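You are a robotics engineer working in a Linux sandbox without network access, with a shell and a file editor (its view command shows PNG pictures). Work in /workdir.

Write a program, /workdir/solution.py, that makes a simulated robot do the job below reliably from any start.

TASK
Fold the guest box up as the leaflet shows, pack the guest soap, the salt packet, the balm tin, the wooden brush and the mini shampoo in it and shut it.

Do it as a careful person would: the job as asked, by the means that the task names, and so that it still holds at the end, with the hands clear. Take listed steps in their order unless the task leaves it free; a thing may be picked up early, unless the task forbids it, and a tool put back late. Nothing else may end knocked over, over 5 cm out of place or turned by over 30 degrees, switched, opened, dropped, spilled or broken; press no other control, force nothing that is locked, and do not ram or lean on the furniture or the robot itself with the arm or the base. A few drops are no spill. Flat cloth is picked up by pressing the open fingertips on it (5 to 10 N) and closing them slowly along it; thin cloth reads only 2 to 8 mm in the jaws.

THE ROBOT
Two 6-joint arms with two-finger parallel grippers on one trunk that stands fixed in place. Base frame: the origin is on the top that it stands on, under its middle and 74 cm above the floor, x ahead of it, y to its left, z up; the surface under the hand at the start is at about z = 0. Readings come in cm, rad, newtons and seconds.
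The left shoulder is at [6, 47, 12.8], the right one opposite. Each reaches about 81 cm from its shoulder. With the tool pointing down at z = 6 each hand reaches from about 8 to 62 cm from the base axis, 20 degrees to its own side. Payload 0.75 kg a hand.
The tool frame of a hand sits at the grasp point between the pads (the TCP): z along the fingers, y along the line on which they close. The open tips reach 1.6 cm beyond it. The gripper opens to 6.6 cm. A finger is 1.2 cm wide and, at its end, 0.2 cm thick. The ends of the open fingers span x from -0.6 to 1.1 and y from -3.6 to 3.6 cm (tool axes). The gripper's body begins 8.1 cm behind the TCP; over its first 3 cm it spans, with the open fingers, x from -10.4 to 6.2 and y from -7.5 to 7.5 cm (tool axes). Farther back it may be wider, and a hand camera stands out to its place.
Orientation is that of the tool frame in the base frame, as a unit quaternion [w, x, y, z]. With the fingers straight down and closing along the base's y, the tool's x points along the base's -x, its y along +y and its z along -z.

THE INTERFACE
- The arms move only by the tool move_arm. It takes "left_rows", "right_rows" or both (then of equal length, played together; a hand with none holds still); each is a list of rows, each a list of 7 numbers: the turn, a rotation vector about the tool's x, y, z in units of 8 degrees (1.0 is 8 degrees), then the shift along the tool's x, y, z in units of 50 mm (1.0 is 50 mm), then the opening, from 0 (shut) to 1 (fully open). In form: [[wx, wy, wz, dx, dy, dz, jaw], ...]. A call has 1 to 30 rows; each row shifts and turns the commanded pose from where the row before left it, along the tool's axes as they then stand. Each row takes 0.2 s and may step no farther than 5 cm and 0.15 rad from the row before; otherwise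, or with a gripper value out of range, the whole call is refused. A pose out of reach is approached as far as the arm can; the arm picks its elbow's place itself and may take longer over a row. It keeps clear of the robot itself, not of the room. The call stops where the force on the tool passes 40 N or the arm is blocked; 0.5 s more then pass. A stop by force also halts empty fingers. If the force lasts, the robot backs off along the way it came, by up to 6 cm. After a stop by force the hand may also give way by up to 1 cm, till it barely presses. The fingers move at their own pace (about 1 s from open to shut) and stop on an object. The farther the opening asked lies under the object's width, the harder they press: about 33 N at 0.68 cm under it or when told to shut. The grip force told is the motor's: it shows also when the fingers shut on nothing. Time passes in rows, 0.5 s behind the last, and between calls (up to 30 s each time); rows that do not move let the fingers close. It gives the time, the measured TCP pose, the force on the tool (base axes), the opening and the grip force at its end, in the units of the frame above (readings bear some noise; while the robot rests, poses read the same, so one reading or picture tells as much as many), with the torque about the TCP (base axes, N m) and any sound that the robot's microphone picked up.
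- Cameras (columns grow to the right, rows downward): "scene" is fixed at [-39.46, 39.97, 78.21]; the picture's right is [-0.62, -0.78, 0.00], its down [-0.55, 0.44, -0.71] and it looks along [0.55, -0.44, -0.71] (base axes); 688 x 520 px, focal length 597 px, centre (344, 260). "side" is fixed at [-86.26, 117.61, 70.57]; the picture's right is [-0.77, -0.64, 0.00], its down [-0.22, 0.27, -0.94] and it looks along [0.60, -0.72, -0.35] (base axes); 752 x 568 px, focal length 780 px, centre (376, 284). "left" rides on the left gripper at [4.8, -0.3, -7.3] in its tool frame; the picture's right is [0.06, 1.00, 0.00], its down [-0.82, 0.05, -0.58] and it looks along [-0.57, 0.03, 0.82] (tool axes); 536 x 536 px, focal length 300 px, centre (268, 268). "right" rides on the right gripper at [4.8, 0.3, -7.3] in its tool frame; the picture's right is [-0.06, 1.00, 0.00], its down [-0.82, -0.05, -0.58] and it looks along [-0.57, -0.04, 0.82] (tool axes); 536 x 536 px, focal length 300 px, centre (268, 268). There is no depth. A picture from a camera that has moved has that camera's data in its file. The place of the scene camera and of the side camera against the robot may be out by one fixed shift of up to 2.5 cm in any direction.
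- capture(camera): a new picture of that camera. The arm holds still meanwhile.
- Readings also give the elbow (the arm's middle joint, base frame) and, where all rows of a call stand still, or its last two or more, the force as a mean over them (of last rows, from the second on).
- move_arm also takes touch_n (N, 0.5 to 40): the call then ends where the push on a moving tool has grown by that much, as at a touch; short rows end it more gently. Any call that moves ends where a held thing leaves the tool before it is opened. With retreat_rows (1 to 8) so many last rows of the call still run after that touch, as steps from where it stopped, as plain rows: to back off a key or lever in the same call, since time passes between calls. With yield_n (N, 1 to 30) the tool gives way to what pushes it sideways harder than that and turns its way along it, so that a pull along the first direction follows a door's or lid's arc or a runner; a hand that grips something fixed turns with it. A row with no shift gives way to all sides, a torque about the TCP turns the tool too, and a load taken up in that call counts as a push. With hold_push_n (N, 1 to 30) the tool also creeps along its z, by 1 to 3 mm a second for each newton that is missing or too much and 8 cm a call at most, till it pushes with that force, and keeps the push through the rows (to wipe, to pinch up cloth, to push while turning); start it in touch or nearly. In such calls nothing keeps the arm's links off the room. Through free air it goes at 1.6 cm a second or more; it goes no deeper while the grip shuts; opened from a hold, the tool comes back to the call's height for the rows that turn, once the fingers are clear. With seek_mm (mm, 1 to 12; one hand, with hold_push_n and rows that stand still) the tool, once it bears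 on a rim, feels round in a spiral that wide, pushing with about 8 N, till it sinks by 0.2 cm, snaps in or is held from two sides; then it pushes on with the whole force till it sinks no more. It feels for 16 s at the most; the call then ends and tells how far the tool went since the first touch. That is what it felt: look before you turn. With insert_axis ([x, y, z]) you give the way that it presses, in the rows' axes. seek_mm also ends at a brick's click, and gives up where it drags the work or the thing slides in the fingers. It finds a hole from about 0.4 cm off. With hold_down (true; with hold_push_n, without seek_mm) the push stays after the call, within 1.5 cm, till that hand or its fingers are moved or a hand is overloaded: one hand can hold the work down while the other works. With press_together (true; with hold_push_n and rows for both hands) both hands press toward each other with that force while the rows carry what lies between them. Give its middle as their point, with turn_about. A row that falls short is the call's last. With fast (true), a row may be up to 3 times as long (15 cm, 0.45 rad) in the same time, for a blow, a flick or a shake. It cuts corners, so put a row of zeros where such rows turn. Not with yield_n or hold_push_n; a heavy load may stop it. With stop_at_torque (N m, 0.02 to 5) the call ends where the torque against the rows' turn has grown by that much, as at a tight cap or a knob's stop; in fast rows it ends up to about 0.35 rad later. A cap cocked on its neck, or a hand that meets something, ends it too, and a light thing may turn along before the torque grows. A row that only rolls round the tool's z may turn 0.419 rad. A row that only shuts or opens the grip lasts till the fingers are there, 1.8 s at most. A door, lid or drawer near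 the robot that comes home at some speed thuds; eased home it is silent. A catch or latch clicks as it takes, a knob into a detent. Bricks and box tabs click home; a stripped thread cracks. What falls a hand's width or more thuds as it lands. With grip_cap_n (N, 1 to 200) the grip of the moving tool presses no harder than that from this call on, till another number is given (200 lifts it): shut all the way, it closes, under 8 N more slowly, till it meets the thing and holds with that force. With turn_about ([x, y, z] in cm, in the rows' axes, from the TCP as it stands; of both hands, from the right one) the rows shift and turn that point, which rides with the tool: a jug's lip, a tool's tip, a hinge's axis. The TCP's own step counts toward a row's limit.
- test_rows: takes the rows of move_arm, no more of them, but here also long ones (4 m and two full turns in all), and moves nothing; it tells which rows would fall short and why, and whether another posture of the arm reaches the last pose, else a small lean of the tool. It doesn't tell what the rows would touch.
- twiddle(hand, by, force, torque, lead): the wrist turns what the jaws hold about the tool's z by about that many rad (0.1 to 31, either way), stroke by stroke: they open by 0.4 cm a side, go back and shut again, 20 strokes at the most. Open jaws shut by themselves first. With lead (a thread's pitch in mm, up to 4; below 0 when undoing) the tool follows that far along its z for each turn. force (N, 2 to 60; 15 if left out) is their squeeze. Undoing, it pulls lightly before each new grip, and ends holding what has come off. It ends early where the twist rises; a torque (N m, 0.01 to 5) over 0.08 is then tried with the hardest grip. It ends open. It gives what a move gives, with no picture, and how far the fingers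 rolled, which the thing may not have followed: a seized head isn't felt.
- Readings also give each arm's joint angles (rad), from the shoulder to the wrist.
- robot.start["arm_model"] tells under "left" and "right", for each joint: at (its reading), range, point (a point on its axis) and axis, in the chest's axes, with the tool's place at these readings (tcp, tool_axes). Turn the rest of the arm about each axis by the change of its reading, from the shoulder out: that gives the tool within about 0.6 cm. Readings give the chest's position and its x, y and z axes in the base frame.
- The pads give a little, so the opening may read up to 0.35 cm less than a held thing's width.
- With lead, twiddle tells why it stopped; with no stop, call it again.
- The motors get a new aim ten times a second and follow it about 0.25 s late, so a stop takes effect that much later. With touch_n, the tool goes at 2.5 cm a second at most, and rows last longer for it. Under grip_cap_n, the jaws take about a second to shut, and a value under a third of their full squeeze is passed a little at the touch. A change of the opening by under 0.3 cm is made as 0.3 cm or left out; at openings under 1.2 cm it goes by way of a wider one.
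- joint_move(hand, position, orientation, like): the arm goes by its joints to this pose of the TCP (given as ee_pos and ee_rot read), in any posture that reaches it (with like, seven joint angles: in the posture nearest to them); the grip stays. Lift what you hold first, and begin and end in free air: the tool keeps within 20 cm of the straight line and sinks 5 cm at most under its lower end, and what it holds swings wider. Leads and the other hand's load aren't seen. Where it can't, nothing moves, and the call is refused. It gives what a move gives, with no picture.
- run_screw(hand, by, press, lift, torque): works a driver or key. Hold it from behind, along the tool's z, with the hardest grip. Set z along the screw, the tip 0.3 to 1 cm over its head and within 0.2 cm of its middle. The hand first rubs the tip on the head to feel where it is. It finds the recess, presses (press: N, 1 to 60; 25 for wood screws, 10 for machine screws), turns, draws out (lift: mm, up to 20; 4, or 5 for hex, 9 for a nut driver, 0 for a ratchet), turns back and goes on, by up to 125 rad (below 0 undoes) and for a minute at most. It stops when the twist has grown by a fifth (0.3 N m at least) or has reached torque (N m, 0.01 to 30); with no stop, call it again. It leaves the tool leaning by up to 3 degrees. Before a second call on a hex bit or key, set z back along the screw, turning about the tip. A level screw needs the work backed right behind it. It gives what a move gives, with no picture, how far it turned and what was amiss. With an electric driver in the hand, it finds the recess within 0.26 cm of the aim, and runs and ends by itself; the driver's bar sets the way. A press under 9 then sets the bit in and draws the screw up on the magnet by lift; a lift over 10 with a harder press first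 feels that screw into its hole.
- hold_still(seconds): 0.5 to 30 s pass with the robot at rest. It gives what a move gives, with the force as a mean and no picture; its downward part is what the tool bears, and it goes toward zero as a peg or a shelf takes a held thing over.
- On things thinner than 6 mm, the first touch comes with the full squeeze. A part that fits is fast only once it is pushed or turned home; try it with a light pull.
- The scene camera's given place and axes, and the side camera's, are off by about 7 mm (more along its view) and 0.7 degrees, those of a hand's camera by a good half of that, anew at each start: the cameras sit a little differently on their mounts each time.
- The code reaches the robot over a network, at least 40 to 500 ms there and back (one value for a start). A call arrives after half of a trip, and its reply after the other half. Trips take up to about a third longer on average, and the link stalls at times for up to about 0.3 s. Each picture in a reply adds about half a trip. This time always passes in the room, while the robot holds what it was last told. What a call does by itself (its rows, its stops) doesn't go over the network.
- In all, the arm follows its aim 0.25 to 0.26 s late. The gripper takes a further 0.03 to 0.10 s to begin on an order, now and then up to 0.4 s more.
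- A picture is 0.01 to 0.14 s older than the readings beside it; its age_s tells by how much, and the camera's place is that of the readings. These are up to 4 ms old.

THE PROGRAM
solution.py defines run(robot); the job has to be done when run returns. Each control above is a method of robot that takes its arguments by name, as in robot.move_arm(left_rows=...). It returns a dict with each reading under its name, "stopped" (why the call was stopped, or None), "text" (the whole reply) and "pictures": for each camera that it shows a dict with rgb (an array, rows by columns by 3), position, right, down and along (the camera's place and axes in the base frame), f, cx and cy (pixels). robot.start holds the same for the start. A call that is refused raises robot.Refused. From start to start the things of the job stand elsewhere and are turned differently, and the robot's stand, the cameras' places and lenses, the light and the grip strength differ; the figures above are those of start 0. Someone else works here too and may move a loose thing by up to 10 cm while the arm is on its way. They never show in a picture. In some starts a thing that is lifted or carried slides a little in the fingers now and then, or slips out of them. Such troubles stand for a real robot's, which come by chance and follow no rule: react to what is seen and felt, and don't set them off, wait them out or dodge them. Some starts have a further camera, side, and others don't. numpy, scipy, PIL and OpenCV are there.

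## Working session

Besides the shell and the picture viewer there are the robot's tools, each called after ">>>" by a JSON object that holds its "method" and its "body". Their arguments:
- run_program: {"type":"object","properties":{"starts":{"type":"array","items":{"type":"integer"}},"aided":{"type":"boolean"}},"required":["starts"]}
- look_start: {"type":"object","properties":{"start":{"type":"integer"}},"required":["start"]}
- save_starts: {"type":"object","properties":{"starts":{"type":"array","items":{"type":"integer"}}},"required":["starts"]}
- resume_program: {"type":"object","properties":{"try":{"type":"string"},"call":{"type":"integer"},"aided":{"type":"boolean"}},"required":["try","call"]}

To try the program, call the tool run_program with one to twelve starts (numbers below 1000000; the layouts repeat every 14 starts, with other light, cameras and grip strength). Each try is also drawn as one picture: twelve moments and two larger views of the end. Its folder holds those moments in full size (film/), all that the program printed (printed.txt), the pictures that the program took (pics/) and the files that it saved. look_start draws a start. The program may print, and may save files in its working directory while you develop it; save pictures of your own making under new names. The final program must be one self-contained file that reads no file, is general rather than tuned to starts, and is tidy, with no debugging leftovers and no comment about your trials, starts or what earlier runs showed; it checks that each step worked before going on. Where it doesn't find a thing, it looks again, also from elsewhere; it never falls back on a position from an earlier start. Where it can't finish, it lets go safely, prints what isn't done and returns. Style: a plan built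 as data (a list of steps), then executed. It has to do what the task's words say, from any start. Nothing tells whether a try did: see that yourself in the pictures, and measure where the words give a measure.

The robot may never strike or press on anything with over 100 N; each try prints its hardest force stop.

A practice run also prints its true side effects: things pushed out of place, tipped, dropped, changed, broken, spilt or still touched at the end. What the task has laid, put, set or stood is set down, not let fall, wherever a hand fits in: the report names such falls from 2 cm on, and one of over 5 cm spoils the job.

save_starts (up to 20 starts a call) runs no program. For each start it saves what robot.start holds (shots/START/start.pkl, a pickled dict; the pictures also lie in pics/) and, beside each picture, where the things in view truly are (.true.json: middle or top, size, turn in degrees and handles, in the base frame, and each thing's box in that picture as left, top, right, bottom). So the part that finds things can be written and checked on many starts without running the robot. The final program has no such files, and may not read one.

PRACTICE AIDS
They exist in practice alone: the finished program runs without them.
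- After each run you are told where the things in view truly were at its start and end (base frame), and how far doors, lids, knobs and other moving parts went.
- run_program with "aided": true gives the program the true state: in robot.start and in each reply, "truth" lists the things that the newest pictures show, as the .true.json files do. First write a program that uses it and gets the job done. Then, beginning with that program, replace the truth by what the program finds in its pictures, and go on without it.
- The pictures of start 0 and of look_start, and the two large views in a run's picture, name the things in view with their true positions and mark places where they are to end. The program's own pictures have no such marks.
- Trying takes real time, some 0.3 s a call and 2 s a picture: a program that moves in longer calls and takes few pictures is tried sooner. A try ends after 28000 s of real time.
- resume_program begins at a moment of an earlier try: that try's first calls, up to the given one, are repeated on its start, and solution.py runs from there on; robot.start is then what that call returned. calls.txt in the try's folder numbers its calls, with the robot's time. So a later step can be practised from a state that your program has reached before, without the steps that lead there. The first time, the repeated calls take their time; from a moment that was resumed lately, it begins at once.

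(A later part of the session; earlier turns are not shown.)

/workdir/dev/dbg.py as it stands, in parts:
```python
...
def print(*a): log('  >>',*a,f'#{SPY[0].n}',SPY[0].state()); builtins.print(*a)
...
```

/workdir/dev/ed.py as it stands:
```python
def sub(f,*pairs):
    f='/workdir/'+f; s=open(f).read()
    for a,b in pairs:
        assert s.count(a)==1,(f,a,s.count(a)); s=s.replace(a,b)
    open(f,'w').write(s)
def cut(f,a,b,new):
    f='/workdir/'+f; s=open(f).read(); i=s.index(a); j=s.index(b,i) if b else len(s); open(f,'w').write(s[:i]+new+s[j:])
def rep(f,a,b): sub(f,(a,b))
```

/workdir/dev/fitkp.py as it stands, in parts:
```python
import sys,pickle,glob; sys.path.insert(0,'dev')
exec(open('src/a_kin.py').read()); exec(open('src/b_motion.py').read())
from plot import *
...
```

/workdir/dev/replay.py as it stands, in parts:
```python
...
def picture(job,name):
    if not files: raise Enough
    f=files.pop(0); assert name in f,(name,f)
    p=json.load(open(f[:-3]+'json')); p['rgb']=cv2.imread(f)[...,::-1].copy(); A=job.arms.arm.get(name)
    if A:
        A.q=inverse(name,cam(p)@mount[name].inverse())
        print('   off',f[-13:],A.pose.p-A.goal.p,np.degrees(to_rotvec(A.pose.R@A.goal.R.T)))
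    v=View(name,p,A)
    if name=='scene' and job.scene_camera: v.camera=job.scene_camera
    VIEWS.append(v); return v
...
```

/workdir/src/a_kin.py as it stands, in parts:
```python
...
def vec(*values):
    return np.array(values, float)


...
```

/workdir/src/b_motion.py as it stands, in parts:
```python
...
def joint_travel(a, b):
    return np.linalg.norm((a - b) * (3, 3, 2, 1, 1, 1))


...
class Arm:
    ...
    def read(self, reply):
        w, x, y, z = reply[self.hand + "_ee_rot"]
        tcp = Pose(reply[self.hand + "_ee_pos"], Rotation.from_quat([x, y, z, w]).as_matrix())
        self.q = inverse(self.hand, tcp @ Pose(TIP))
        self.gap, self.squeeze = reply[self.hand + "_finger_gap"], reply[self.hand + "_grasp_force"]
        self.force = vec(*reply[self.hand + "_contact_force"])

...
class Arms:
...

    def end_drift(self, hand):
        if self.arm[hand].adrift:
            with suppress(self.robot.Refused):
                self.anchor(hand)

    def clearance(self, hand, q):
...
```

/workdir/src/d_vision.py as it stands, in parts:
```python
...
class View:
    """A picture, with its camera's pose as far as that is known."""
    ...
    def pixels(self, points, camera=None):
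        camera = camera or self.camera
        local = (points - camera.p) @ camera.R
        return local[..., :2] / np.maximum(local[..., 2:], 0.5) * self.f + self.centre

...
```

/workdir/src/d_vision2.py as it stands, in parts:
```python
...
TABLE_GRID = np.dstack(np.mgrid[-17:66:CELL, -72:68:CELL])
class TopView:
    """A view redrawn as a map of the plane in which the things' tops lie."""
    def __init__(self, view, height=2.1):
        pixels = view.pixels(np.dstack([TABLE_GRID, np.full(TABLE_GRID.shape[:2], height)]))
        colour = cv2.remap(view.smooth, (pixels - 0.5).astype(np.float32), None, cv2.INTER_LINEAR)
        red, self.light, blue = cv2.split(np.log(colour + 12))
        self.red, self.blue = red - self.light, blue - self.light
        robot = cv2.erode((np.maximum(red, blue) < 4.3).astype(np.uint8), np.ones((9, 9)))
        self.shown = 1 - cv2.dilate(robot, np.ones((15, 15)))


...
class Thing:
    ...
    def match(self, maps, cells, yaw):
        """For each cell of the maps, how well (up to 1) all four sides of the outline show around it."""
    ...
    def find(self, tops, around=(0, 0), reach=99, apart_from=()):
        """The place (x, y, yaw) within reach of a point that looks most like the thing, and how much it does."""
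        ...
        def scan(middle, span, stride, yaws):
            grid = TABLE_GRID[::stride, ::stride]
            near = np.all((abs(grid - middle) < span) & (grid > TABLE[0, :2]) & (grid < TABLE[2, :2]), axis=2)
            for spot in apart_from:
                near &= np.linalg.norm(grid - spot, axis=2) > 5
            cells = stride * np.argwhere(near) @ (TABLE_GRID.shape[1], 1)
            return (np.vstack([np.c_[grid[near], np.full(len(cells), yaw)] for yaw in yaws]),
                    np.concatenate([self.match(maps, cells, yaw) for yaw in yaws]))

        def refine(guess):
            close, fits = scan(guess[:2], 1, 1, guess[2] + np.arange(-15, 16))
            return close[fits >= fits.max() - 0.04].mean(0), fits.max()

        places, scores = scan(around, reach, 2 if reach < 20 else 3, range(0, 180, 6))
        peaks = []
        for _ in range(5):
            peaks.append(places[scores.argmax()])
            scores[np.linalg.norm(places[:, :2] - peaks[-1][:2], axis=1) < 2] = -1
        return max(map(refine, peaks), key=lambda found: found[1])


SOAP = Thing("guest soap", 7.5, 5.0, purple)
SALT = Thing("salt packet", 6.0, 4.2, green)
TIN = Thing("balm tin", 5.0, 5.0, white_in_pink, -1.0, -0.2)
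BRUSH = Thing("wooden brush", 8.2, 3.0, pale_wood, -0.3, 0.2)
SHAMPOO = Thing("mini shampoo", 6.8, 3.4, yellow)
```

```bash
cd /workdir && cat > tmp/mem.py <<'E'
import sys,json,resource,time,glob
exec(''.join(open(f).read() for f in sorted(glob.glob(sys.argv[1]+'/*.py'))))
np.set_printoptions(precision=2,suppress=True)
rss=lambda:resource.getrusage(0).ru_maxrss//1024
def top(f):
    p=json.load(open(f+'.json')); p['rgb']=cv2.imread(f+'.png')[...,::-1].copy(); return TopView(View('x',p))
print('base',rss()); t=time.time()
T=[top('runs/133_start104/pics/'+n) for n in ('344_left','346_right')]; print('tops',rss(),round(time.time()-t,1))
B=top('runs/133_start104/pics/503_right')
for th in (SOAP,SALT,TIN,BRUSH,SHAMPOO):
    t=time.time(); a=th.find(T); b=th.find([B],(13,-15),14); c=th.find([B],b[0][:2],0.5); print(th.name,a[0],round(a[1],3),b[0],round(b[1],3),c[0],rss(),round(time.time()-t,1))
E
cat > tmp/e.py <<'E'
exec(open('dev/ed.py').read())
rep('src/b_motion.py','''    def end_drift(self, hand):
        if self.arm[hand].adrift:
''','''    def end_drift(self, hand):
        """Anchor the hand anew after a stop, or if it has not come to where it was sent."""
        arm = self.arm[hand]
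        if arm.adrift or joint_travel(arm.q, arm.wanted) > 0.03:
''')
rep('src/d_vision2.py','''        pixels = view.pixels(np.dstack([TABLE_GRID, np.full(TABLE_GRID.shape[:2], height)]))
        colour = cv2.remap(view.smooth, (pixels - 0.5).astype(np.float32), None, cv2.INTER_LINEAR)
''','''        pixels = np.array([view.pixels(np.c_[row, np.full(len(row), height)]).astype(np.float32) for row in TABLE_GRID])
        colour = cv2.remap(view.smooth, pixels - 0.5, None, cv2.INTER_LINEAR)
''')
rep('src/d_vision2.py','''            cells = stride * np.argwhere(near) @ (TABLE_GRID.shape[1], 1)
            return (np.vstack([np.c_[grid[near], np.full(len(cells), yaw)] for yaw in yaws]),
                    np.concatenate([self.match(maps, cells, yaw) for yaw in yaws]))

        def refine(guess):
            close, fits = scan(guess[:2], 1, 1, guess[2] + np.arange(-15, 16))
            return close[fits >= fits.max() - 0.04].mean(0), fits.max()

        places, scores = scan(around, reach, 2 if reach < 20 else 3, range(0, 180, 6))
        peaks = []
        for _ in range(5):
            peaks.append(places[scores.argmax()])
            scores[np.linalg.norm(places[:, :2] - peaks[-1][:2], axis=1) < 2] = -1
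        return max(map(refine, peaks), key=lambda found: found[1])
''','''            batches = np.array_split(stride * np.argwhere(near) @ (TABLE_GRID.shape[1], 1), 1 + near.sum() // 5000)
            return grid[near], np.hstack([[self.match(maps, cells, yaw) for yaw in yaws] for cells in batches])

        def refine(spot, yaw):
            close, fits = scan(spot, 1, 1, range(yaw - 15, yaw + 16))
            turns, cells = np.nonzero(fits >= fits.max() - 0.04)
            return vec(*close[cells].mean(0), yaw - 15 + turns.mean()), fits.max()

        spots, scores = scan(around, reach, 2 if reach < 20 else 3, range(0, 180, 6))
        peaks = []
        for _ in range(5):
            step, cell = np.unravel_index(scores.argmax(), scores.shape)
            peaks.append(refine(spots[cell], 6 * step))
            scores[:, np.linalg.norm(spots - spots[cell], axis=1) < 2] = -1
        return max(peaks, key=lambda found: found[1])
''')
E
python tmp/e.py; python tmp/mem.py old/src10; python tmp/mem.py src
sed -i "s/print('   off',f\[-13:\],/print('   off',f[-13:],'%.3f'%joint_travel(A.q,A.wanted),/" dev/replay.py; (python dev/replay.py 129_start87 2>&1 | grep -E "off" > tmp/r87.txt &); python dev/replay.py 133_start104 2>&1 | grep off | awk '{printf "%s ",$3}'; echo; awk '{printf "%s ",$3}' tmp/r87.txt
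```

```text
base 143
tops 266 0.3
guest soap [ 41.   -51.65  -1.83] 0.909 [ 16.66 -18.32  95.22] 0.771 [ 16.66 -18.32  95.22] 428 4.2
salt packet [ 31.57  13.83 130.87] 0.913 [ 16.93 -11.58  93.94] 0.909 [ 16.93 -11.58  93.94] 428 4.3
balm tin [ 24.83 -41.9   66.2 ] 0.889 [  9.42 -20.72   7.78] 0.507 [  9.42 -20.72   7.78] 428 5.0
wooden brush [30.97 33.73 51.67] 0.5 [  7.2 -14.4  90. ] 0.909 [  7.2 -14.4  90. ] 428 4.5
mini shampoo [19.44 32.01 46.21] 0.58 [ 11.7 -12.6  90. ] 0.72 [ 11.7 -12.6  90. ] 428 4.5
base 143
tops 220 0.2
guest soap [ 41.   -51.65  -1.83] 0.909 [ 16.66 -18.32  95.22] 0.771 [ 16.66 -18.32  95.22] 269 2.1
salt packet [ 31.57  13.83 130.87] 0.913 [ 16.93 -11.58  93.94] 0.909 [ 16.93 -11.58  93.94] 269 2.1
balm tin [ 24.83 -41.9   66.2 ] 0.889 [  9.42 -20.72   7.78] 0.507 [  9.42 -20.72   7.78] 269 2.1
wooden brush [30.97 33.73 51.67] 0.5 [  7.2 -14.4  90. ] 0.909 [  7.2 -14.4  90. ] 269 2.2
mini shampoo [19.44 32.01 46.21] 0.58 [ 11.7 -12.6  90. ] 0.72 [ 11.7 -12.6  90. ] 269 2.1
0.019 0.012 0.008 0.013 0.019 0.014 0.024 0.014 0.019 0.021 0.018 0.035 0.017 0.012 0.008 0.030 0.022 0.011 0.010 0.020 0.013 0.025 0.010 0.014 0.024 0.015 0.017 0.022 0.092 0.091 0.081 0.061 0.075 0.075 0.061 0.068 0.058 0.063 0.072 0.350 0.082 0.061 0.072 4.337 3.446 
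0.029 0.009 0.023 0.015 0.007 0.012 0.020 0.018 0.032 0.022 0.019 0.022 0.014 0.013 0.009 0.004 0.045 0.408 0.419 0.061 0.047 0.043 0.037 0.054 0.032 0.046 0.047 0.051 0.056 0.068 0.044 
```

```bash
cd /workdir && sed -i 's/joint_travel(arm.q, arm.wanted) > 0.03:/joint_travel(arm.q, arm.wanted) > 0.04:/' src/b_motion.py && cat src/*.py > solution.py && python -c "import solution; print('ok')"; awk 'length>127' solution.py | wc -l; grep -n -i -E "open\(|pickle|truth|debug|start [0-9]|trial run|earlier run" solution.py; rm -rf old/src11; cp -r src old/src11
```

```text
ok
0
```

>>> {"method": "run_program", "body": {"starts": [111,112,113,114,115,116,117,118,119,120]}}

```text
start 111: the program ran to its end; ended at 1285 s after 454 calls; force stops 1, the hardest at 40 N; side effects: none; picture: runs/135_start111/film.png
truly, at the start (base frame, cm): guest box middle [11.5, -15.9, 0.2], turned -5.0 degrees; guest soap middle [26.2, -47.3, 1.1], turned 149.0 degrees; guest box inside top [11.5, -15.8, 0.3], turned -5.0 degrees; salt packet middle [38.6, 24.6, 1.1], turned -53.0 degrees; balm tin middle [35.8, -53.8, 1.0], turned 41.0 degrees; wooden brush middle [6.3, 22.9, 1.1], turned 28.0 degrees; mini shampoo middle [20.1, 26.9, 1.1], turned 29.0 degrees; guest box leaflet middle [40.8, -14.0, 13.3], turned -88.0 degrees; guest box right lid wing middle [25.0, 6.4, 0.2], turned to 0.0 degrees (shut 90.0, open 0.0); guest box right back ear middle [24.9, -5.4, 0.2], turned to 0.0 degrees (shut 90.0, open 0.0); guest box right front ear middle [22.6, -28.8, 0.2], turned to -0.0 degrees (shut 90.0, open 0.0); guest box lid middle [13.7, 7.1, 0.2], turned to 0.0 degrees (shut 90.0, open 0.0); guest box right side middle [23.7, -17.1, 0.2], turned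 to 0.0 degrees (shut 90.0, open 0.0); bath salts jar middle [55.0, -54.0, 5.5], turned -90.0 degrees; guest box back wall middle [12.6, -4.2, 0.2], turned to -0.0 degrees (shut 90.0, open 0.0); guest box lid flap middle [14.7, 17.9, 0.2], turned to 0.0 degrees (shut 90.0, open 0.0)
truly, at the end (base frame, cm): guest box middle [14.7, -18.3, 0.2], turned 90.0 degrees; guest soap middle [17.8, -22.2, 1.4], turned -89.0 degrees; guest box inside top [14.6, -18.3, 0.3], turned 90.0 degrees; salt packet middle [18.5, -14.4, 1.4], turned -89.0 degrees; balm tin middle [11.4, -23.7, 1.3], turned 153.0 degrees; wooden brush middle [8.5, -17.4, 1.4], turned 92.0 degrees; mini shampoo middle [13.1, -16.7, 1.4], turned -89.0 degrees; guest box left lid wing middle [14.3, -27.4, 3.0], turned to 93.6 degrees (shut 90.0, open 0.0); guest box left side middle [14.8, -28.0, 2.8], turned to 89.7 degrees (shut 90.0, open 0.0); guest box wall top middle [23.6, -18.3, 5.5], turned to 89.0 degrees (shut 90.0, open 0.0); guest box lid middle [14.0, -18.3, 5.1], turned to 94.4 degrees (shut 90.0, open 0.0); guest box left front ear middle [23.6, -25.0, 2.8], turned to 89.6 degrees (shut 90.0, open 0.0); guest box inner wall middle [23.2, -18.3, 2.9], turned to 90.2 degrees (shut 90.0, open 0.0); guest box front wall middle [23.9, -18.3, 2.8], turned to 89.5 degrees (shut 90.0, open 0.0); guest box lid flap middle [22.8, -18.3, 2.6], turned to 85.4 degrees (shut 90.0, open 0.0); guest box back wall middle [5.5, -18.3, 2.8], turned to 87.8 degrees (shut 90.0, open 0.0)
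truly, parts that move: guest box right lid wing turns from 90 (shut) to 0 (open) degrees: 0 at the start, 0 to 153.7 on the way, 89.8 at the end; guest box right back ear turns from 90 (shut) to 0 (open) degrees: 0 at the start, -38.8 to 153.5 on the way, 89.6 at the end; guest box right front ear turns from 90 (shut) to 0 (open) degrees: -0 at the start, -38.5 to 150.2 on the way, 89.6 at the end; guest box lid turns from 90 (shut) to 0 (open) degrees: 0 at the start, -2.8 to 94.4 on the way, 94.4 at the end; guest box right side turns from 90 (shut) to 0 (open) degrees: 0 at the start, 0 to 151.3 on the way, 89.8 at the end; guest box back wall turns from 90 (shut) to 0 (open) degrees: -0 at the start, -2.3 to 90.5 on the way, 87.8 at the end; guest box lid flap turns from 90 (shut) to 0 (open) degrees: 0 at the start, 0 to 133.9 on the way, 85.4 at the end; guest box inner wall turns from 90 (shut) to 0 (open) degrees: -0 at the start, -0 to 109.7 on the way, 90.2 at the end

start 112: the program ran to its end; ended at 1277 s after 426 calls; force stops 0; side effects: none; picture: runs/135_start112/film.png
truly, at the start (base frame, cm): guest box middle [6.9, -17.6, 0.2], turned -6.0 degrees; guest soap middle [36.8, -44.6, 1.1], turned 117.0 degrees; guest box inside top [6.9, -17.5, 0.3], turned -6.0 degrees; salt packet middle [38.5, 27.4, 1.1], turned -124.0 degrees; balm tin middle [25.6, -33.0, 1.0], turned 54.0 degrees; wooden brush middle [4.0, 30.7, 1.1], turned 99.0 degrees; mini shampoo middle [23.2, 28.4, 1.1], turned -113.0 degrees; guest box leaflet middle [38.9, -0.6, 13.3], turned -77.0 degrees; guest box right lid wing middle [20.5, 4.6, 0.2], turned to 0.0 degrees (shut 90.0, open 0.0); guest box right back ear middle [20.3, -7.2, 0.2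], turned to 0.0 degrees (shut 90.0, open 0.0); guest box right side middle [19.2, -18.9, 0.2], turned to 0.0 degrees (shut 90.0, open 0.0); guest box right front ear middle [18.0, -30.6, 0.2], turned to -0.0 degrees (shut 90.0, open 0.0); guest box lid middle [9.2, 5.4, 0.2], turned to 0.0 degrees (shut 90.0, open 0.0); guest box lid flap middle [10.3, 16.2, 0.2], turned to 0.0 degrees (shut 90.0, open 0.0); guest box back wall middle [8.1, -5.9, 0.2], turned to -0.0 degrees (shut 90.0, open 0.0); pocket tissue pack middle [54.0, 37.0, 5.3], turned -98.0 degrees
truly, at the end (base frame, cm): guest box middle [15.0, -18.5, 0.2], turned 88.0 degrees; guest soap middle [17.7, -22.7, 1.4], turned -92.0 degrees; guest box inside top [14.8, -18.5, 0.3], turned 88.0 degrees; salt packet middle [18.8, -14.7, 1.4], turned -92.0 degrees; balm tin middle [11.4, -23.8, 1.3], turned 124.0 degrees; wooden brush middle [8.8, -17.4, 1.4], turned -90.0 degrees; mini shampoo middle [13.6, -16.9, 1.4], turned -91.0 degrees; guest box left lid wing middle [14.3, -27.6, 3.1], turned to 93.0 degrees (shut 90.0, open 0.0); guest box lid middle [14.3, -18.5, 5.2], turned to 93.9 degrees (shut 90.0, open 0.0); guest box left side middle [14.7, -28.2, 2.8], turned to 89.6 degrees (shut 90.0, open 0.0); guest box wall top middle [23.9, -18.8, 5.5], turned to 90.1 degrees (shut 90.0, open 0.0); guest box left front ear middle [23.6, -25.5, 2.8], turned to 89.6 degrees (shut 90.0, open 0.0); guest box left back ear middle [5.9, -24.9, 2.8], turned to 89.5 degrees (shut 90.0, open 0.0); guest box inner wall middle [23.5, -18.8, 2.8], turned to 89.1 degrees (shut 90.0, open 0.0); guest box lid flap middle [23.0, -18.8, 2.7], turned to 85.9 degrees (shut 90.0, open 0.0); guest box front wall middle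 [24.2, -18.8, 2.8], turned to 89.5 degrees (shut 90.0, open 0.0)
truly, parts that move: guest box right lid wing turns from 90 (shut) to 0 (open) degrees: 0 at the start, 0 to 160.4 on the way, 92.1 at the end; guest box right back ear turns from 90 (shut) to 0 (open) degrees: 0 at the start, -28.4 to 153 on the way, 89.5 at the end; guest box right side turns from 90 (shut) to 0 (open) degrees: 0 at the start, 0 to 148.4 on the way, 89.7 at the end; guest box right front ear turns from 90 (shut) to 0 (open) degrees: -0 at the start, -28.1 to 150.6 on the way, 89.6 at the end; guest box lid turns from 90 (shut) to 0 (open) degrees: 0 at the start, -4 to 94.4 on the way, 93.9 at the end; guest box lid flap turns from 90 (shut) to 0 (open) degrees: 0 at the start, -0.1 to 127.7 on the way, 85.9 at the end; guest box back wall turns from 90 (shut) to 0 (open) degrees: -0 at the start, -2.5 to 90.5 on the way, 87.7 at the end; guest box front wall turns from 90 (shut) to 0 (open) degrees: -0 at the start, -0 to 90.8 on the way, 89.5 at the end

start 113: the program ran to its end; ended at 1293 s after 471 calls; force stops 0; side effects: none; picture: runs/135_start113/film.png
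truly, at the start (base frame, cm): guest box middle [18.8, -30.7, 0.2], turned 170.0 degrees; guest soap middle [33.1, -52.5, 1.1], turned 125.0 degrees; guest box inside top [18.8, -30.9, 0.3], turned 170.0 degrees; salt packet middle [14.8, 25.1, 1.1], turned 39.0 degrees; balm tin middle [47.2, -42.7, 1.0], turned 15.0 degrees; wooden brush middle [24.2, 2.1, 1.1], turned -104.0 degrees; mini shampoo middle [20.7, 12.3, 1.1], turned -44.0 degrees; guest box left side middle [30.9, -32.8, 0.2], turned to 0.0 degrees (shut 90.0, open 0.0); pocket tissue pack middle [54.0, 37.0, 5.3], turned -98.0 degrees; guest box left back ear middle [28.9, -44.4, 0.2], turned to 0.0 degrees (shut 90.0, open 0.0); guest box back wall middle [16.8, -42.3, 0.2], turned to -0.0 degrees (shut 90.0, open 0.0); guest box left front ear middle [32.9, -21.2, 0.2], turned to -0.0 degrees (shut 90.0, open 0.0); guest box front wall middle [20.8, -19.0, 0.2], turned to -0.0 degrees (shut 90.0, open 0.0); guest box left lid wing middle [25.9, -55.7, 0.2], turned to 0.0 degrees (shut 90.0, open 0.0); guest box lid middle [14.8, -53.5, 0.2], turned to 0.0 degrees (shut 90.0, open 0.0); guest box wall top middle [21.3, -16.1, 0.2], turned to -0.0 degrees (shut 90.0, open 0.0)
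truly, at the end (base frame, cm): guest box middle [14.3, -18.2, 0.2], turned 89.0 degrees; guest soap middle [17.4, -22.0, 1.4], turned -90.0 degrees; guest box inside top [14.1, -18.2, 0.3], turned 89.0 degrees; salt packet middle [18.2, -14.3, 1.4], turned 90.0 degrees; balm tin middle [11.0, -24.0, 1.3], turned -35.0 degrees; wooden brush middle [8.3, -17.2, 1.4], turned -87.0 degrees; mini shampoo middle [13.0, -16.3, 1.4], turned -90.0 degrees; guest box left lid wing middle [13.8, -27.2, 3.1], turned to 94.6 degrees (shut 90.0, open 0.0); guest box wall top middle [23.1, -18.3, 5.5], turned to 90.9 degrees (shut 90.0, open 0.0); guest box lid middle [13.6, -18.2, 5.2], turned to 94.0 degrees (shut 90.0, open 0.0); guest box left side middle [14.2, -27.9, 2.8], turned to 89.6 degrees (shut 90.0, open 0.0); guest box left front ear middle [23.0, -25.0, 2.8], turned to 89.6 degrees (shut 90.0, open 0.0); guest box inner wall middle [22.8, -18.3, 2.8], turned to 88.3 degrees (shut 90.0, open 0.0); guest box left back ear middle [5.4, -24.8, 2.8], turned to 89.5 degrees (shut 90.0, open 0.0); guest box lid flap middle [22.3, -18.3, 2.7], turned to 85.8 degrees (shut 90.0, open 0.0); guest box front wall middle [23.5, -18.3, 2.8], turned to 89.5 degrees (shut 90.0, open 0.0)
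truly, parts that move: guest box left side turns from 90 (shut) to 0 (open) degrees: 0 at the start, 0 to 148.5 on the way, 89.6 at the end; guest box left back ear turns from 90 (shut) to 0 (open) degrees: 0 at the start, -28.5 to 154.1 on the way, 89.5 at the end; guest box back wall turns from 90 (shut) to 0 (open) degrees: -0 at the start, -2.9 to 90.5 on the way, 87.7 at the end; guest box left front ear turns from 90 (shut) to 0 (open) degrees: -0 at the start, -28.2 to 150.3 on the way, 89.6 at the end; guest box front wall turns from 90 (shut) to 0 (open) degrees: -0 at the start, -0 to 90.8 on the way, 89.5 at the end; guest box left lid wing turns from 90 (shut) to 0 (open) degrees: 0 at the start, 0 to 161.1 on the way, 94.6 at the end; guest box lid turns from 90 (shut) to 0 (open) degrees: 0 at the start, -4.6 to 94.4 on the way, 94 at the end; guest box wall top turns from 90 (shut) to 0 (open) degrees: -0 at the start, -0.3 to 98 on the way, 90.9 at the end
roll the front wall over the ears and lock it: the right hand missed the card

start 114: the program ran to its end; ended at 1878 s after 721 calls; force stops 1, the hardest at 46 N; side effects: none; picture: runs/135_start114/film.png
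truly, at the start (base frame, cm): guest box middle [10.4, -22.3, 0.2], turned 37.0 degrees; guest soap middle [36.4, -51.0, 1.1], turned 17.0 degrees; guest box inside top [10.3, -22.1, 0.3], turned 37.0 degrees; salt packet middle [29.4, 37.9, 1.1], turned -19.0 degrees; balm tin middle [21.6, -50.4, 1.0], turned 171.0 degrees; wooden brush middle [8.1, 33.4, 1.1], turned -156.0 degrees; mini shampoo middle [7.3, 18.3, 1.1], turned -63.0 degrees; pocket tissue pack middle [54.0, 37.0, 5.3], turned -98.0 degrees; guest box inner wall middle [21.1, -36.5, 0.2], turned to -0.0 degrees (shut 90.0, open 0.0); guest box wall top middle [19.3, -34.1, 0.2], turned to -0.0 degrees (shut 90.0, open 0.0); guest box front wall middle [17.5, -31.7, 0.2], turned to -0.0 degrees (shut 90.0, open 0.0); guest box right front ear middle [27.3, -24.3, 0.2], turned to -0.0 degrees (shut 90.0, open 0.0); guest box left front ear middle [7.6, -39.1, 0.2], turned to -0.0 degrees (shut 90.0, open 0.0); bath salts jar middle [55.0, -54.0, 5.5], turned -90.0 degrees; bubble bath bottle middle [56.0, -64.0, 11.5], turned -104.0 degrees; colour catcher box middle [56.0, 83.0, 7.5], turned -100.0 degrees
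truly, at the end (base frame, cm): guest box middle [14.7, -18.3, 0.2], turned 90.0 degrees; guest soap middle [17.9, -22.4, 1.4], turned 90.0 degrees; guest box inside top [14.6, -18.3, 0.3], turned 90.0 degrees; salt packet middle [18.6, -14.1, 1.4], turned -90.0 degrees; balm tin middle [11.6, -24.0, 1.3], turned -119.0 degrees; wooden brush middle [9.0, -16.9, 1.4], turned 90.0 degrees; mini shampoo middle [13.7, -16.8, 1.4], turned -92.0 degrees; guest box wall top middle [23.6, -18.4, 5.5], turned to 85.0 degrees (shut 90.0, open 0.0); guest box left side middle [14.7, -28.0, 2.8], turned to 89.9 degrees (shut 90.0, open 0.0); guest box inner wall middle [23.2, -18.4, 2.9], turned to 94.2 degrees (shut 90.0, open 0.0); guest box left back ear middle [5.9, -25.0, 2.8], turned to 90.9 degrees (shut 90.0, open 0.0); guest box front wall middle [23.9, -18.4, 2.8], turned to 89.5 degrees (shut 90.0, open 0.0); guest box right front ear middle [23.6, -11.6, 2.9], turned to 89.6 degrees (shut 90.0, open 0.0); guest box right side middle [14.8, -8.6, 2.8], turned to 88.9 degrees (shut 90.0, open 0.0); guest box left lid wing middle [-7.9, -27.3, 4.6], turned to 92.6 degrees (shut 90.0, open 0.0); guest box right back ear middle [5.2, -11.4, 2.9], turned to 74.6 degrees (shut 90.0, open 0.0)
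truly, parts that move: guest box inner wall turns from 90 (shut) to 0 (open) degrees: -0 at the start, -0 to 110.8 on the way, 94.2 at the end; guest box wall top turns from 90 (shut) to 0 (open) degrees: -0 at the start, -0 to 98.1 on the way, 85 at the end; guest box front wall turns from 90 (shut) to 0 (open) degrees: -0 at the start, -0 to 90.7 on the way, 89.5 at the end; guest box right front ear turns from 90 (shut) to 0 (open) degrees: -0 at the start, -29.6 to 151.1 on the way, 89.6 at the end; guest box left front ear turns from 90 (shut) to 0 (open) degrees: -0 at the start, -37.3 to 149.9 on the way, 89.6 at the end; guest box right side turns from 90 (shut) to 0 (open) degrees: 0 at the start, 0 to 148.8 on the way, 88.9 at the end; guest box left side turns from 90 (shut) to 0 (open) degrees: 0 at the start, 0 to 150.7 on the way, 89.9 at the end; guest box back wall turns from 90 (shut) to 0 (open) degrees: -0 at the start, -2.5 to 1.3 on the way, -0 at the end
roll the front wall over the ears and lock it: the right hand missed the card
pack the wooden brush: the left arm was stopped
shut the lid: the right hand meets nothing
shut the lid: the right hand meets nothing
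shut the lid: the right hand meets nothing
shut the lid: the right hand meets nothing
shut the lid: the right hand meets nothing
shut the lid: the right hand meets nothing
shut the lid: the right hand meets nothing
Not done: shut the lid

start 115: the program ran to its end; ended at 1391 s after 486 calls; force stops 0; side effects: none; picture: runs/135_start115/film.png
truly, at the start (base frame, cm): guest box middle [13.0, -17.2, 0.2], turned 10.0 degrees; guest soap middle [29.5, -39.2, 1.1], turned -18.0 degrees; guest box inside top [13.0, -17.0, 0.3], turned 10.0 degrees; salt packet middle [21.0, 25.8, 1.1], turned -44.0 degrees; balm tin middle [28.0, -47.7, 1.0], turned -97.0 degrees; wooden brush middle [9.6, 29.0, 1.1], turned -165.0 degrees; mini shampoo middle [20.7, 35.8, 1.1], turned -94.0 degrees; guest box leaflet middle [42.9, -9.6, 13.3], turned -96.0 degrees; guest box right back ear middle [23.1, -3.4, 0.2], turned to 0.0 degrees (shut 90.0, open 0.0); guest box right lid wing middle [20.0, 7.9, 0.2], turned to 0.0 degrees (shut 90.0, open 0.0); guest box right side middle [25.1, -15.0, 0.2], turned to 0.0 degrees (shut 90.0, open 0.0); guest box right front ear middle [27.2, -26.6, 0.2], turned to -0.0 degrees (shut 90.0, open 0.0); guest box back wall middle [10.9, -5.5, 0.2], turned to -0.0 degrees (shut 90.0, open 0.0); guest box lid middle [8.9, 5.6, 0.2], turned to 0.0 degrees (shut 90.0, open 0.0); guest box front wall middle [15.1, -28.8, 0.2], turned to -0.0 degrees (shut 90.0, open 0.0); guest box wall top middle [15.6, -31.7, 0.2], turned to -0.0 degrees (shut 90.0, open 0.0)
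truly, at the end (base frame, cm): guest box middle [15.4, -18.0, 0.2], turned 90.0 degrees; guest soap middle [18.5, -21.7, 1.4], turned 90.0 degrees; guest box inside top [15.3, -18.0, 0.3], turned 90.0 degrees; salt packet middle [19.2, -13.8, 1.4], turned -89.0 degrees; balm tin middle [12.2, -23.5, 1.3], turned -8.0 degrees; wooden brush middle [9.5, -17.6, 2.4], turned 97.0 degrees; mini shampoo middle [14.0, -14.5, 1.4], turned 91.0 degrees; guest box left lid wing middle [14.9, -27.1, 3.0], turned to 92.4 degrees (shut 90.0, open 0.0); guest box left side middle [15.4, -27.6, 2.8], turned to 89.6 degrees (shut 90.0, open 0.0); guest box wall top middle [24.3, -18.0, 5.5], turned to 89.0 degrees (shut 90.0, open 0.0); guest box lid middle [14.7, -18.0, 5.1], turned to 94.3 degrees (shut 90.0, open 0.0); guest box left front ear middle [24.2, -24.7, 2.8], turned to 89.6 degrees (shut 90.0, open 0.0); guest box left back ear middle [6.5, -24.7, 2.8], turned to 89.5 degrees (shut 90.0, open 0.0); guest box inner wall middle [23.9, -18.0, 2.9], turned to 90.3 degrees (shut 90.0, open 0.0); guest box front wall middle [24.6, -18.0, 2.8], turned to 89.5 degrees (shut 90.0, open 0.0); guest box lid flap middle [23.4, -18.0, 2.6], turned to 85.5 degrees (shut 90.0, open 0.0)
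truly, parts that move: guest box right back ear turns from 90 (shut) to 0 (open) degrees: 0 at the start, -36.3 to 154.8 on the way, 89.5 at the end; guest box right lid wing turns from 90 (shut) to 0 (open) degrees: 0 at the start, 0 to 164.4 on the way, 95.4 at the end; guest box right side turns from 90 (shut) to 0 (open) degrees: 0 at the start, 0 to 150.5 on the way, 89.6 at the end; guest box right front ear turns from 90 (shut) to 0 (open) degrees: -0 at the start, -35.9 to 150.5 on the way, 89.6 at the end; guest box back wall turns from 90 (shut) to 0 (open) degrees: -0 at the start, -1.4 to 90.5 on the way, 87.8 at the end; guest box lid turns from 90 (shut) to 0 (open) degrees: 0 at the start, -1.9 to 94.4 on the way, 94.3 at the end; guest box front wall turns from 90 (shut) to 0 (open) degrees: -0 at the start, -0 to 90.7 on the way, 89.5 at the end; guest box wall top turns from 90 (shut) to 0 (open) degrees: -0 at the start, -0 to 98.2 on the way, 89 at the end

start 116: the program ran to its end; ended at 1342 s after 458 calls; force stops 2, the hardest at 40 N; side effects: none; picture: runs/135_start116/film.png
truly, at the start (base frame, cm): guest box middle [8.0, -21.7, 0.2], turned 10.0 degrees; guest soap middle [28.4, -49.2, 1.1], turned 11.0 degrees; guest box inside top [7.9, -21.5, 0.3], turned 10.0 degrees; salt packet middle [53.1, 20.9, 1.1], turned -86.0 degrees; balm tin middle [41.5, -51.1, 1.0], turned -32.0 degrees; wooden brush middle [12.7, 21.6, 1.1], turned 126.0 degrees; mini shampoo middle [32.8, 18.1, 1.1], turned 170.0 degrees; guest box leaflet middle [40.3, -11.9, 13.3], turned -87.0 degrees; guest box right back ear middle [17.9, -7.9, 0.2], turned to 0.0 degrees (shut 90.0, open 0.0); guest box right lid wing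 middle [14.8, 3.4, 0.2], turned to 0.0 degrees (shut 90.0, open 0.0); guest box right side middle [20.1, -19.5, 0.2], turned to 0.0 degrees (shut 90.0, open 0.0); guest box lid middle [3.7, 1.0, 0.2], turned to 0.0 degrees (shut 90.0, open 0.0); bath salts jar middle [55.0, -54.0, 5.5], turned -90.0 degrees; guest box back wall middle [5.8, -10.1, 0.2], turned to -0.0 degrees (shut 90.0, open 0.0); guest box right front ear middle [22.2, -31.0, 0.2], turned to -0.0 degrees (shut 90.0, open 0.0); bubble bath bottle middle [56.0, -64.0, 11.5], turned -104.0 degrees
truly, at the end (base frame, cm): guest box middle [15.1, -18.5, 0.2], turned 90.0 degrees; guest soap middle [18.4, -22.7, 1.4], turned 90.0 degrees; guest box inside top [15.0, -18.5, 0.3], turned 90.0 degrees; salt packet middle [18.9, -14.7, 1.4], turned -89.0 degrees; balm tin middle [11.9, -24.1, 1.3], turned 118.0 degrees; wooden brush middle [8.8, -17.6, 1.4], turned 94.0 degrees; mini shampoo middle [13.7, -15.2, 1.4], turned 90.0 degrees; guest box left lid wing middle [14.7, -27.5, 3.1], turned to 94.5 degrees (shut 90.0, open 0.0); guest box left side middle [15.1, -28.1, 2.8], turned to 89.6 degrees (shut 90.0, open 0.0); guest box lid middle [14.4, -18.4, 5.2], turned to 94.0 degrees (shut 90.0, open 0.0); guest box wall top middle [24.0, -18.5, 5.5], turned to 89.6 degrees (shut 90.0, open 0.0); guest box left front ear middle [23.9, -25.2, 2.8], turned to 89.6 degrees (shut 90.0, open 0.0); guest box left back ear middle [6.3, -25.1, 2.8], turned to 90.1 degrees (shut 90.0, open 0.0); guest box inner wall middle [23.6, -18.5, 2.9], turned to 89.6 degrees (shut 90.0, open 0.0); guest box lid flap middle [23.2, -18.5, 2.7], turned to 85.8 degrees (shut 90.0, open 0.0); guest box front wall middle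 [24.3, -18.5, 2.8], turned to 89.5 degrees (shut 90.0, open 0.0)
truly, parts that move: guest box right back ear turns from 90 (shut) to 0 (open) degrees: 0 at the start, -36.9 to 154.2 on the way, 90 at the end; guest box right lid wing turns from 90 (shut) to 0 (open) degrees: 0 at the start, 0 to 165.2 on the way, 98 at the end; guest box right side turns from 90 (shut) to 0 (open) degrees: 0 at the start, 0 to 150.7 on the way, 89.6 at the end; guest box lid turns from 90 (shut) to 0 (open) degrees: 0 at the start, -2.2 to 94.4 on the way, 94 at the end; guest box back wall turns from 90 (shut) to 0 (open) degrees: -0 at the start, -1.9 to 90.5 on the way, 87.8 at the end; guest box right front ear turns from 90 (shut) to 0 (open) degrees: -0 at the start, -36.6 to 150.7 on the way, 89.6 at the end; guest box inner wall turns from 90 (shut) to 0 (open) degrees: -0 at the start, -0 to 104.2 on the way, 89.6 at the end; guest box wall top turns from 90 (shut) to 0 (open) degrees: -0 at the start, -0 to 98.3 on the way, 89.6 at the end

start 117: the program ran to its end; ended at 1538 s after 529 calls; force stops 1, the hardest at 46 N; side effects: none; picture: runs/135_start117/film.png
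truly, at the start (base frame, cm): guest box middle [6.8, -19.9, 0.2], turned 14.0 degrees; guest soap middle [27.7, -55.0, 1.1], turned 61.0 degrees; guest box inside top [6.7, -19.7, 0.3], turned 14.0 degrees; salt packet middle [14.6, 19.5, 1.1], turned -40.0 degrees; balm tin middle [19.8, -44.6, 1.0], turned 18.0 degrees; wooden brush middle [37.0, 6.2, 1.1], turned 43.0 degrees; mini shampoo middle [31.3, 27.0, 1.1], turned -160.0 degrees; pocket tissue pack middle [54.0, 37.0, 5.3], turned -98.0 degrees; guest box right front ear middle [21.6, -28.3, 0.2], turned to -0.0 degrees (shut 90.0, open 0.0); guest box leaflet middle [48.5, -20.8, 13.3], turned -88.0 degrees; guest box inner wall middle [11.1, -37.1, 0.2], turned to -0.0 degrees (shut 90.0, open 0.0); guest box wall top middle [10.4, -34.3, 0.2], turned to -0.0 degrees (shut 90.0, open 0.0); guest box front wall middle [9.7, -31.4, 0.2], turned to -0.0 degrees (shut 90.0, open 0.0); bath salts jar middle [55.0, -54.0, 5.5], turned -90.0 degrees; colour catcher box middle [56.0, 83.0, 7.5], turned -100.0 degrees; guest box right side middle [18.7, -16.9, 0.2], turned to 0.0 degrees (shut 90.0, open 0.0)
truly, at the end (base frame, cm): guest box middle [14.4, -18.8, 0.2], turned 89.0 degrees; guest soap middle [17.4, -22.9, 1.4], turned 88.0 degrees; guest box inside top [14.2, -18.8, 0.3], turned 89.0 degrees; salt packet middle [18.3, -14.9, 1.4], turned -92.0 degrees; balm tin middle [11.0, -24.5, 1.3], turned 87.0 degrees; wooden brush middle [8.2, -18.1, 1.4], turned -88.0 degrees; mini shampoo middle [13.0, -15.2, 1.4], turned 89.0 degrees; guest box left lid wing middle [13.7, -28.0, 3.0], turned to 88.1 degrees (shut 90.0, open 0.0); guest box lid middle [13.7, -18.7, 5.1], turned to 94.4 degrees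 (shut 90.0, open 0.0); guest box wall top middle [23.3, -19.0, 5.5], turned to 90.6 degrees (shut 90.0, open 0.0); guest box left side middle [14.2, -28.4, 2.8], turned to 89.7 degrees (shut 90.0, open 0.0); guest box left front ear middle [23.1, -25.7, 2.8], turned to 89.6 degrees (shut 90.0, open 0.0); guest box left back ear middle [5.4, -25.3, 2.8], turned to 89.5 degrees (shut 90.0, open 0.0); guest box inner wall middle [22.9, -19.0, 2.8], turned to 88.7 degrees (shut 90.0, open 0.0); guest box front wall middle [23.6, -19.0, 2.8], turned to 89.5 degrees (shut 90.0, open 0.0); guest box lid flap middle [22.4, -19.0, 2.6], turned to 85.3 degrees (shut 90.0, open 0.0)
truly, parts that move: guest box right front ear turns from 90 (shut) to 0 (open) degrees: -0 at the start, -32 to 150.1 on the way, 89.6 at the end; guest box inner wall turns from 90 (shut) to 0 (open) degrees: -0 at the start, -0.2 to 109.9 on the way, 88.7 at the end; guest box wall top turns from 90 (shut) to 0 (open) degrees: -0 at the start, -0.4 to 97.3 on the way, 90.6 at the end; guest box front wall turns from 90 (shut) to 0 (open) degrees: -0 at the start, -0 to 90.5 on the way, 89.5 at the end; guest box right side turns from 90 (shut) to 0 (open) degrees: 0 at the start, 0 to 149.4 on the way, 91.1 at the end; guest box left front ear turns from 90 (shut) to 0 (open) degrees: -0 at the start, -24.2 to 150.5 on the way, 89.6 at the end; guest box back wall turns from 90 (shut) to 0 (open) degrees: -0 at the start, -3.8 to 90.5 on the way, 87.7 at the end; guest box left side turns from 90 (shut) to 0 (open) degrees: 0 at the start, 0 to 146.7 on the way, 89.7 at the end
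roll the front wall over the ears and lock it: the right arm was stopped
fold the lid's left wing and its flap: the right hand cannot reach [-19.5 -28.8  -0.5]
fold the lid's left wing and its flap: the right hand cannot reach [-19.5 -28.9  -0. ]

start 118: the program ran to its end; ended at 1246 s after 426 calls; force stops 0; side effects: none; picture: runs/135_start118/film.png
truly, at the start (base frame, cm): guest box middle [7.6, -16.8, 0.2], turned -6.0 degrees; guest soap middle [40.8, -51.9, 1.1], turned -1.0 degrees; guest box inside top [7.6, -16.7, 0.3], turned -6.0 degrees; salt packet middle [30.5, 15.5, 1.1], turned -49.0 degrees; balm tin middle [24.2, -42.0, 1.0], turned 105.0 degrees; wooden brush middle [28.4, 35.1, 1.1], turned 58.0 degrees; mini shampoo middle [17.0, 32.0, 1.1], turned -127.0 degrees; guest box leaflet middle [45.9, -4.0, 13.3], turned -89.0 degrees; guest box right back ear middle [21.1, -6.4, 0.2], turned to 0.0 degrees (shut 90.0, open 0.0); guest box right lid wing middle [21.3, 5.3, 0.2], turned to 0.0 degrees (shut 90.0, open 0.0); guest box right side middle [19.9, -18.1, 0.2], turned to 0.0 degrees (shut 90.0, open 0.0); guest box lid middle [10.0, 6.2, 0.2], turned to 0.0 degrees (shut 90.0, open 0.0); guest box back wall middle [8.9, -5.1, 0.2], turned to -0.0 degrees (shut 90.0, open 0.0); bath salts jar middle [55.0, -54.0, 5.5], turned -90.0 degrees; guest box lid flap middle [11.2, 17.0, 0.2], turned to 0.0 degrees (shut 90.0, open 0.0); guest box right front ear middle [18.6, -29.8, 0.2], turned to -0.0 degrees (shut 90.0, open 0.0)
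truly, at the end (base frame, cm): guest box middle [15.0, -18.3, 0.2], turned 89.0 degrees; guest soap middle [18.0, -22.1, 1.4], turned 89.0 degrees; guest box inside top [14.8, -18.3, 0.3], turned 89.0 degrees; salt packet middle [18.9, -14.2, 1.4], turned -91.0 degrees; balm tin middle [11.6, -23.8, 1.3], turned -174.0 degrees; wooden brush middle [8.9, -17.3, 1.4], turned -88.0 degrees; mini shampoo middle [13.6, -15.0, 1.4], turned 91.0 degrees; guest box left lid wing middle [14.4, -27.3, 3.1], turned to 93.9 degrees (shut 90.0, open 0.0); guest box left side middle [14.8, -27.9, 2.8], turned to 89.6 degrees (shut 90.0, open 0.0); guest box lid middle [14.2, -18.3, 5.2], turned to 94.2 degrees (shut 90.0, open 0.0); guest box wall top middle [23.8, -18.4, 5.4], turned to 91.1 degrees (shut 90.0, open 0.0); guest box left front ear middle [23.7, -25.1, 2.8], turned to 89.6 degrees (shut 90.0, open 0.0); guest box left back ear middle [6.0, -24.9, 2.8], turned to 89.5 degrees (shut 90.0, open 0.0); guest box inner wall middle [23.4, -18.4, 2.8], turned to 88.1 degrees (shut 90.0, open 0.0); guest box lid flap middle [23.0, -18.4, 2.7], turned to 85.6 degrees (shut 90.0, open 0.0); guest box front wall middle [24.1, -18.4, 2.8], turned to 89.5 degrees (shut 90.0, open 0.0)
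truly, parts that move: guest box right back ear turns from 90 (shut) to 0 (open) degrees: 0 at the start, -43.4 to 153 on the way, 89.5 at the end; guest box right lid wing turns from 90 (shut) to 0 (open) degrees: 0 at the start, 0 to 161.1 on the way, 93.1 at the end; guest box right side turns from 90 (shut) to 0 (open) degrees: 0 at the start, 0 to 152.5 on the way, 90 at the end; guest box lid turns from 90 (shut) to 0 (open) degrees: 0 at the start, -4.1 to 94.4 on the way, 94.2 at the end; guest box back wall turns from 90 (shut) to 0 (open) degrees: -0 at the start, -2.8 to 90.5 on the way, 87.7 at the end; guest box lid flap turns from 90 (shut) to 0 (open) degrees: 0 at the start, -0.1 to 135.5 on the way, 85.6 at the end; guest box right front ear turns from 90 (shut) to 0 (open) degrees: -0 at the start, -43 to 150.3 on the way, 89.6 at the end; guest box inner wall turns from 90 (shut) to 0 (open) degrees: -0 at the start, -0 to 110.8 on the way, 88.1 at the end

start 119: the program ran to its end; ended at 1222 s after 460 calls; force stops 0; side effects: none; picture: runs/135_start119/film.png
truly, at the start (base frame, cm): guest box middle [7.2, -19.6, 0.2], turned 5.0 degrees; guest soap middle [43.3, -38.6, 1.1], turned 79.0 degrees; guest box inside top [7.2, -19.4, 0.3], turned 5.0 degrees; salt packet middle [24.2, 30.7, 1.1], turned 14.0 degrees; balm tin middle [28.7, -36.0, 1.0], turned 167.0 degrees; wooden brush middle [1.7, 25.2, 1.1], turned -95.0 degrees; mini shampoo middle [15.8, 29.6, 1.1], turned 83.0 degrees; guest box leaflet middle [46.2, -1.3, 13.3], turned -82.0 degrees; guest box right lid wing middle [16.3, 4.8, 0.2], turned to 0.0 degrees (shut 90.0, open 0.0); guest box right back ear middle [18.4, -6.8, 0.2], turned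 to 0.0 degrees (shut 90.0, open 0.0); guest box right side middle [19.5, -18.5, 0.2], turned to 0.0 degrees (shut 90.0, open 0.0); guest box right front ear middle [20.5, -30.2, 0.2], turned to -0.0 degrees (shut 90.0, open 0.0); guest box lid middle [5.1, 3.4, 0.2], turned to 0.0 degrees (shut 90.0, open 0.0); guest box back wall middle [6.1, -7.8, 0.2], turned to -0.0 degrees (shut 90.0, open 0.0); guest box front wall middle [8.3, -31.4, 0.2], turned to -0.0 degrees (shut 90.0, open 0.0); guest box lid flap middle [4.1, 14.2, 0.2], turned to 0.0 degrees (shut 90.0, open 0.0)
truly, at the end (base frame, cm): guest box middle [15.5, -18.3, 0.2], turned 89.0 degrees; guest soap middle [18.4, -22.3, 1.4], turned 89.0 degrees; guest box inside top [15.3, -18.3, 0.3], turned 89.0 degrees; salt packet middle [19.4, -14.6, 1.4], turned -92.0 degrees; balm tin middle [12.1, -23.8, 1.3], turned -123.0 degrees; wooden brush middle [9.6, -17.2, 1.4], turned -91.0 degrees; mini shampoo middle [14.2, -14.7, 1.4], turned 89.0 degrees; guest box left lid wing middle [14.9, -27.4, 3.1], turned to 93.5 degrees (shut 90.0, open 0.0); guest box left side middle [15.3, -28.0, 2.8], turned to 89.6 degrees (shut 90.0, open 0.0); guest box wall top middle [24.3, -18.5, 5.5], turned to 88.1 degrees (shut 90.0, open 0.0); guest box lid middle [14.8, -18.3, 5.2], turned to 94.0 degrees (shut 90.0, open 0.0); guest box left front ear middle [24.2, -25.3, 2.8], turned to 89.6 degrees (shut 90.0, open 0.0); guest box left back ear middle [6.5, -24.8, 2.8], turned to 89.5 degrees (shut 90.0, open 0.0); guest box inner wall middle [24.0, -18.5, 2.9], turned to 91.1 degrees (shut 90.0, open 0.0); guest box lid flap middle [23.5, -18.5, 2.7], turned to 85.8 degrees (shut 90.0, open 0.0); guest box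 front wall middle [24.7, -18.5, 2.8], turned to 89.5 degrees (shut 90.0, open 0.0)
truly, parts that move: guest box right lid wing turns from 90 (shut) to 0 (open) degrees: 0 at the start, 0 to 162 on the way, 93 at the end; guest box right back ear turns from 90 (shut) to 0 (open) degrees: 0 at the start, -32.5 to 152.6 on the way, 89.6 at the end; guest box right side turns from 90 (shut) to 0 (open) degrees: 0 at the start, 0 to 149.4 on the way, 89.6 at the end; guest box right front ear turns from 90 (shut) to 0 (open) degrees: -0 at the start, -32.1 to 150.9 on the way, 89.6 at the end; guest box lid turns from 90 (shut) to 0 (open) degrees: 0 at the start, -1.9 to 94.4 on the way, 94 at the end; guest box back wall turns from 90 (shut) to 0 (open) degrees: -0 at the start, -2.4 to 90.5 on the way, 87.7 at the end; guest box front wall turns from 90 (shut) to 0 (open) degrees: -0 at the start, -0.1 to 90.8 on the way, 89.5 at the end; guest box lid flap turns from 90 (shut) to 0 (open) degrees: 0 at the start, -0.1 to 129 on the way, 85.8 at the end

start 120: the program ran to its end; ended at 1193 s after 427 calls; force stops 0; side effects: none; picture: runs/135_start120/film.png
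truly, at the start (base frame, cm): guest box middle [11.7, -19.9, 0.2], turned 18.0 degrees; guest soap middle [25.7, -52.0, 1.1], turned 41.0 degrees; guest box inside top [11.6, -19.8, 0.3], turned 18.0 degrees; salt packet middle [42.1, 23.6, 1.1], turned -76.0 degrees; balm tin middle [38.0, -42.8, 1.0], turned 179.0 degrees; wooden brush middle [33.6, 18.9, 1.1], turned 145.0 degrees; mini shampoo middle [8.3, 25.2, 1.1], turned -71.0 degrees; guest box right back ear middle [19.7, -4.9, 0.2], turned to 0.0 degrees (shut 90.0, open 0.0); guest box leaflet middle [48.9, -8.4, 13.3], turned -86.0 degrees; guest box right lid wing middle [15.1, 5.9, 0.2], turned to 0.0 degrees (shut 90.0, open 0.0); guest box right side middle [23.4, -16.1, 0.2], turned to 0.0 degrees (shut 90.0, open 0.0); guest box right front ear middle [27.0, -27.3, 0.2], turned to -0.0 degrees (shut 90.0, open 0.0); guest box back wall middle [8.0, -8.7, 0.2], turned to -0.0 degrees (shut 90.0, open 0.0); guest box inner wall middle [17.2, -36.8, 0.2], turned to -0.0 degrees (shut 90.0, open 0.0); guest box lid middle [4.5, 2.1, 0.2], turned to 0.0 degrees (shut 90.0, open 0.0); guest box wall top middle [16.3, -34.0, 0.2], turned to -0.0 degrees (shut 90.0, open 0.0)
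truly, at the end (base frame, cm): guest box middle [15.0, -18.1, 0.2], turned 89.0 degrees; guest soap middle [18.2, -22.2, 1.4], turned 89.0 degrees; guest box inside top [14.9, -18.1, 0.3], turned 89.0 degrees; salt packet middle [18.9, -14.0, 1.4], turned -91.0 degrees; balm tin middle [11.6, -23.6, 1.3], turned -140.0 degrees; wooden brush middle [8.8, -17.1, 1.4], turned 89.0 degrees; mini shampoo middle [13.7, -16.1, 1.4], turned -89.0 degrees; guest box left lid wing middle [14.5, -27.2, 3.1], turned to 93.5 degrees (shut 90.0, open 0.0); guest box left side middle [14.9, -27.8, 2.8], turned to 89.6 degrees (shut 90.0, open 0.0); guest box wall top middle [23.9, -18.2, 5.5], turned to 89.9 degrees (shut 90.0, open 0.0); guest box lid middle [14.3, -18.1, 5.2], turned to 93.9 degrees (shut 90.0, open 0.0); guest box left front ear middle [23.8, -25.0, 2.8], turned to 89.6 degrees (shut 90.0, open 0.0); guest box left back ear middle [6.1, -24.7, 2.8], turned to 89.5 degrees (shut 90.0, open 0.0); guest box inner wall middle [23.5, -18.2, 2.8], turned to 89.3 degrees (shut 90.0, open 0.0); guest box lid flap middle [23.0, -18.2, 2.8], turned to 85.9 degrees (shut 90.0, open 0.0); guest box front wall middle [24.2, -18.2, 2.8], turned to 89.5 degrees (shut 90.0, open 0.0)
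truly, parts that move: guest box right back ear turns from 90 (shut) to 0 (open) degrees: 0 at the start, -37.5 to 151.1 on the way, 89.5 at the end; guest box right lid wing turns from 90 (shut) to 0 (open) degrees: 0 at the start, 0 to 155.4 on the way, 90.6 at the end; guest box right side turns from 90 (shut) to 0 (open) degrees: 0 at the start, 0 to 150.8 on the way, 89.6 at the end; guest box right front ear turns from 90 (shut) to 0 (open) degrees: -0 at the start, -37.1 to 150.5 on the way, 89.6 at the end; guest box back wall turns from 90 (shut) to 0 (open) degrees: -0 at the start, -2.6 to 90.5 on the way, 87.7 at the end; guest box inner wall turns from 90 (shut) to 0 (open) degrees: -0 at the start, -0 to 110.7 on the way, 89.3 at the end; guest box lid turns from 90 (shut) to 0 (open) degrees: 0 at the start, -3.6 to 94.4 on the way, 93.9 at the end; guest box wall top turns from 90 (shut) to 0 (open) degrees: -0 at the start, -0.1 to 90 on the way, 89.9 at the end
```

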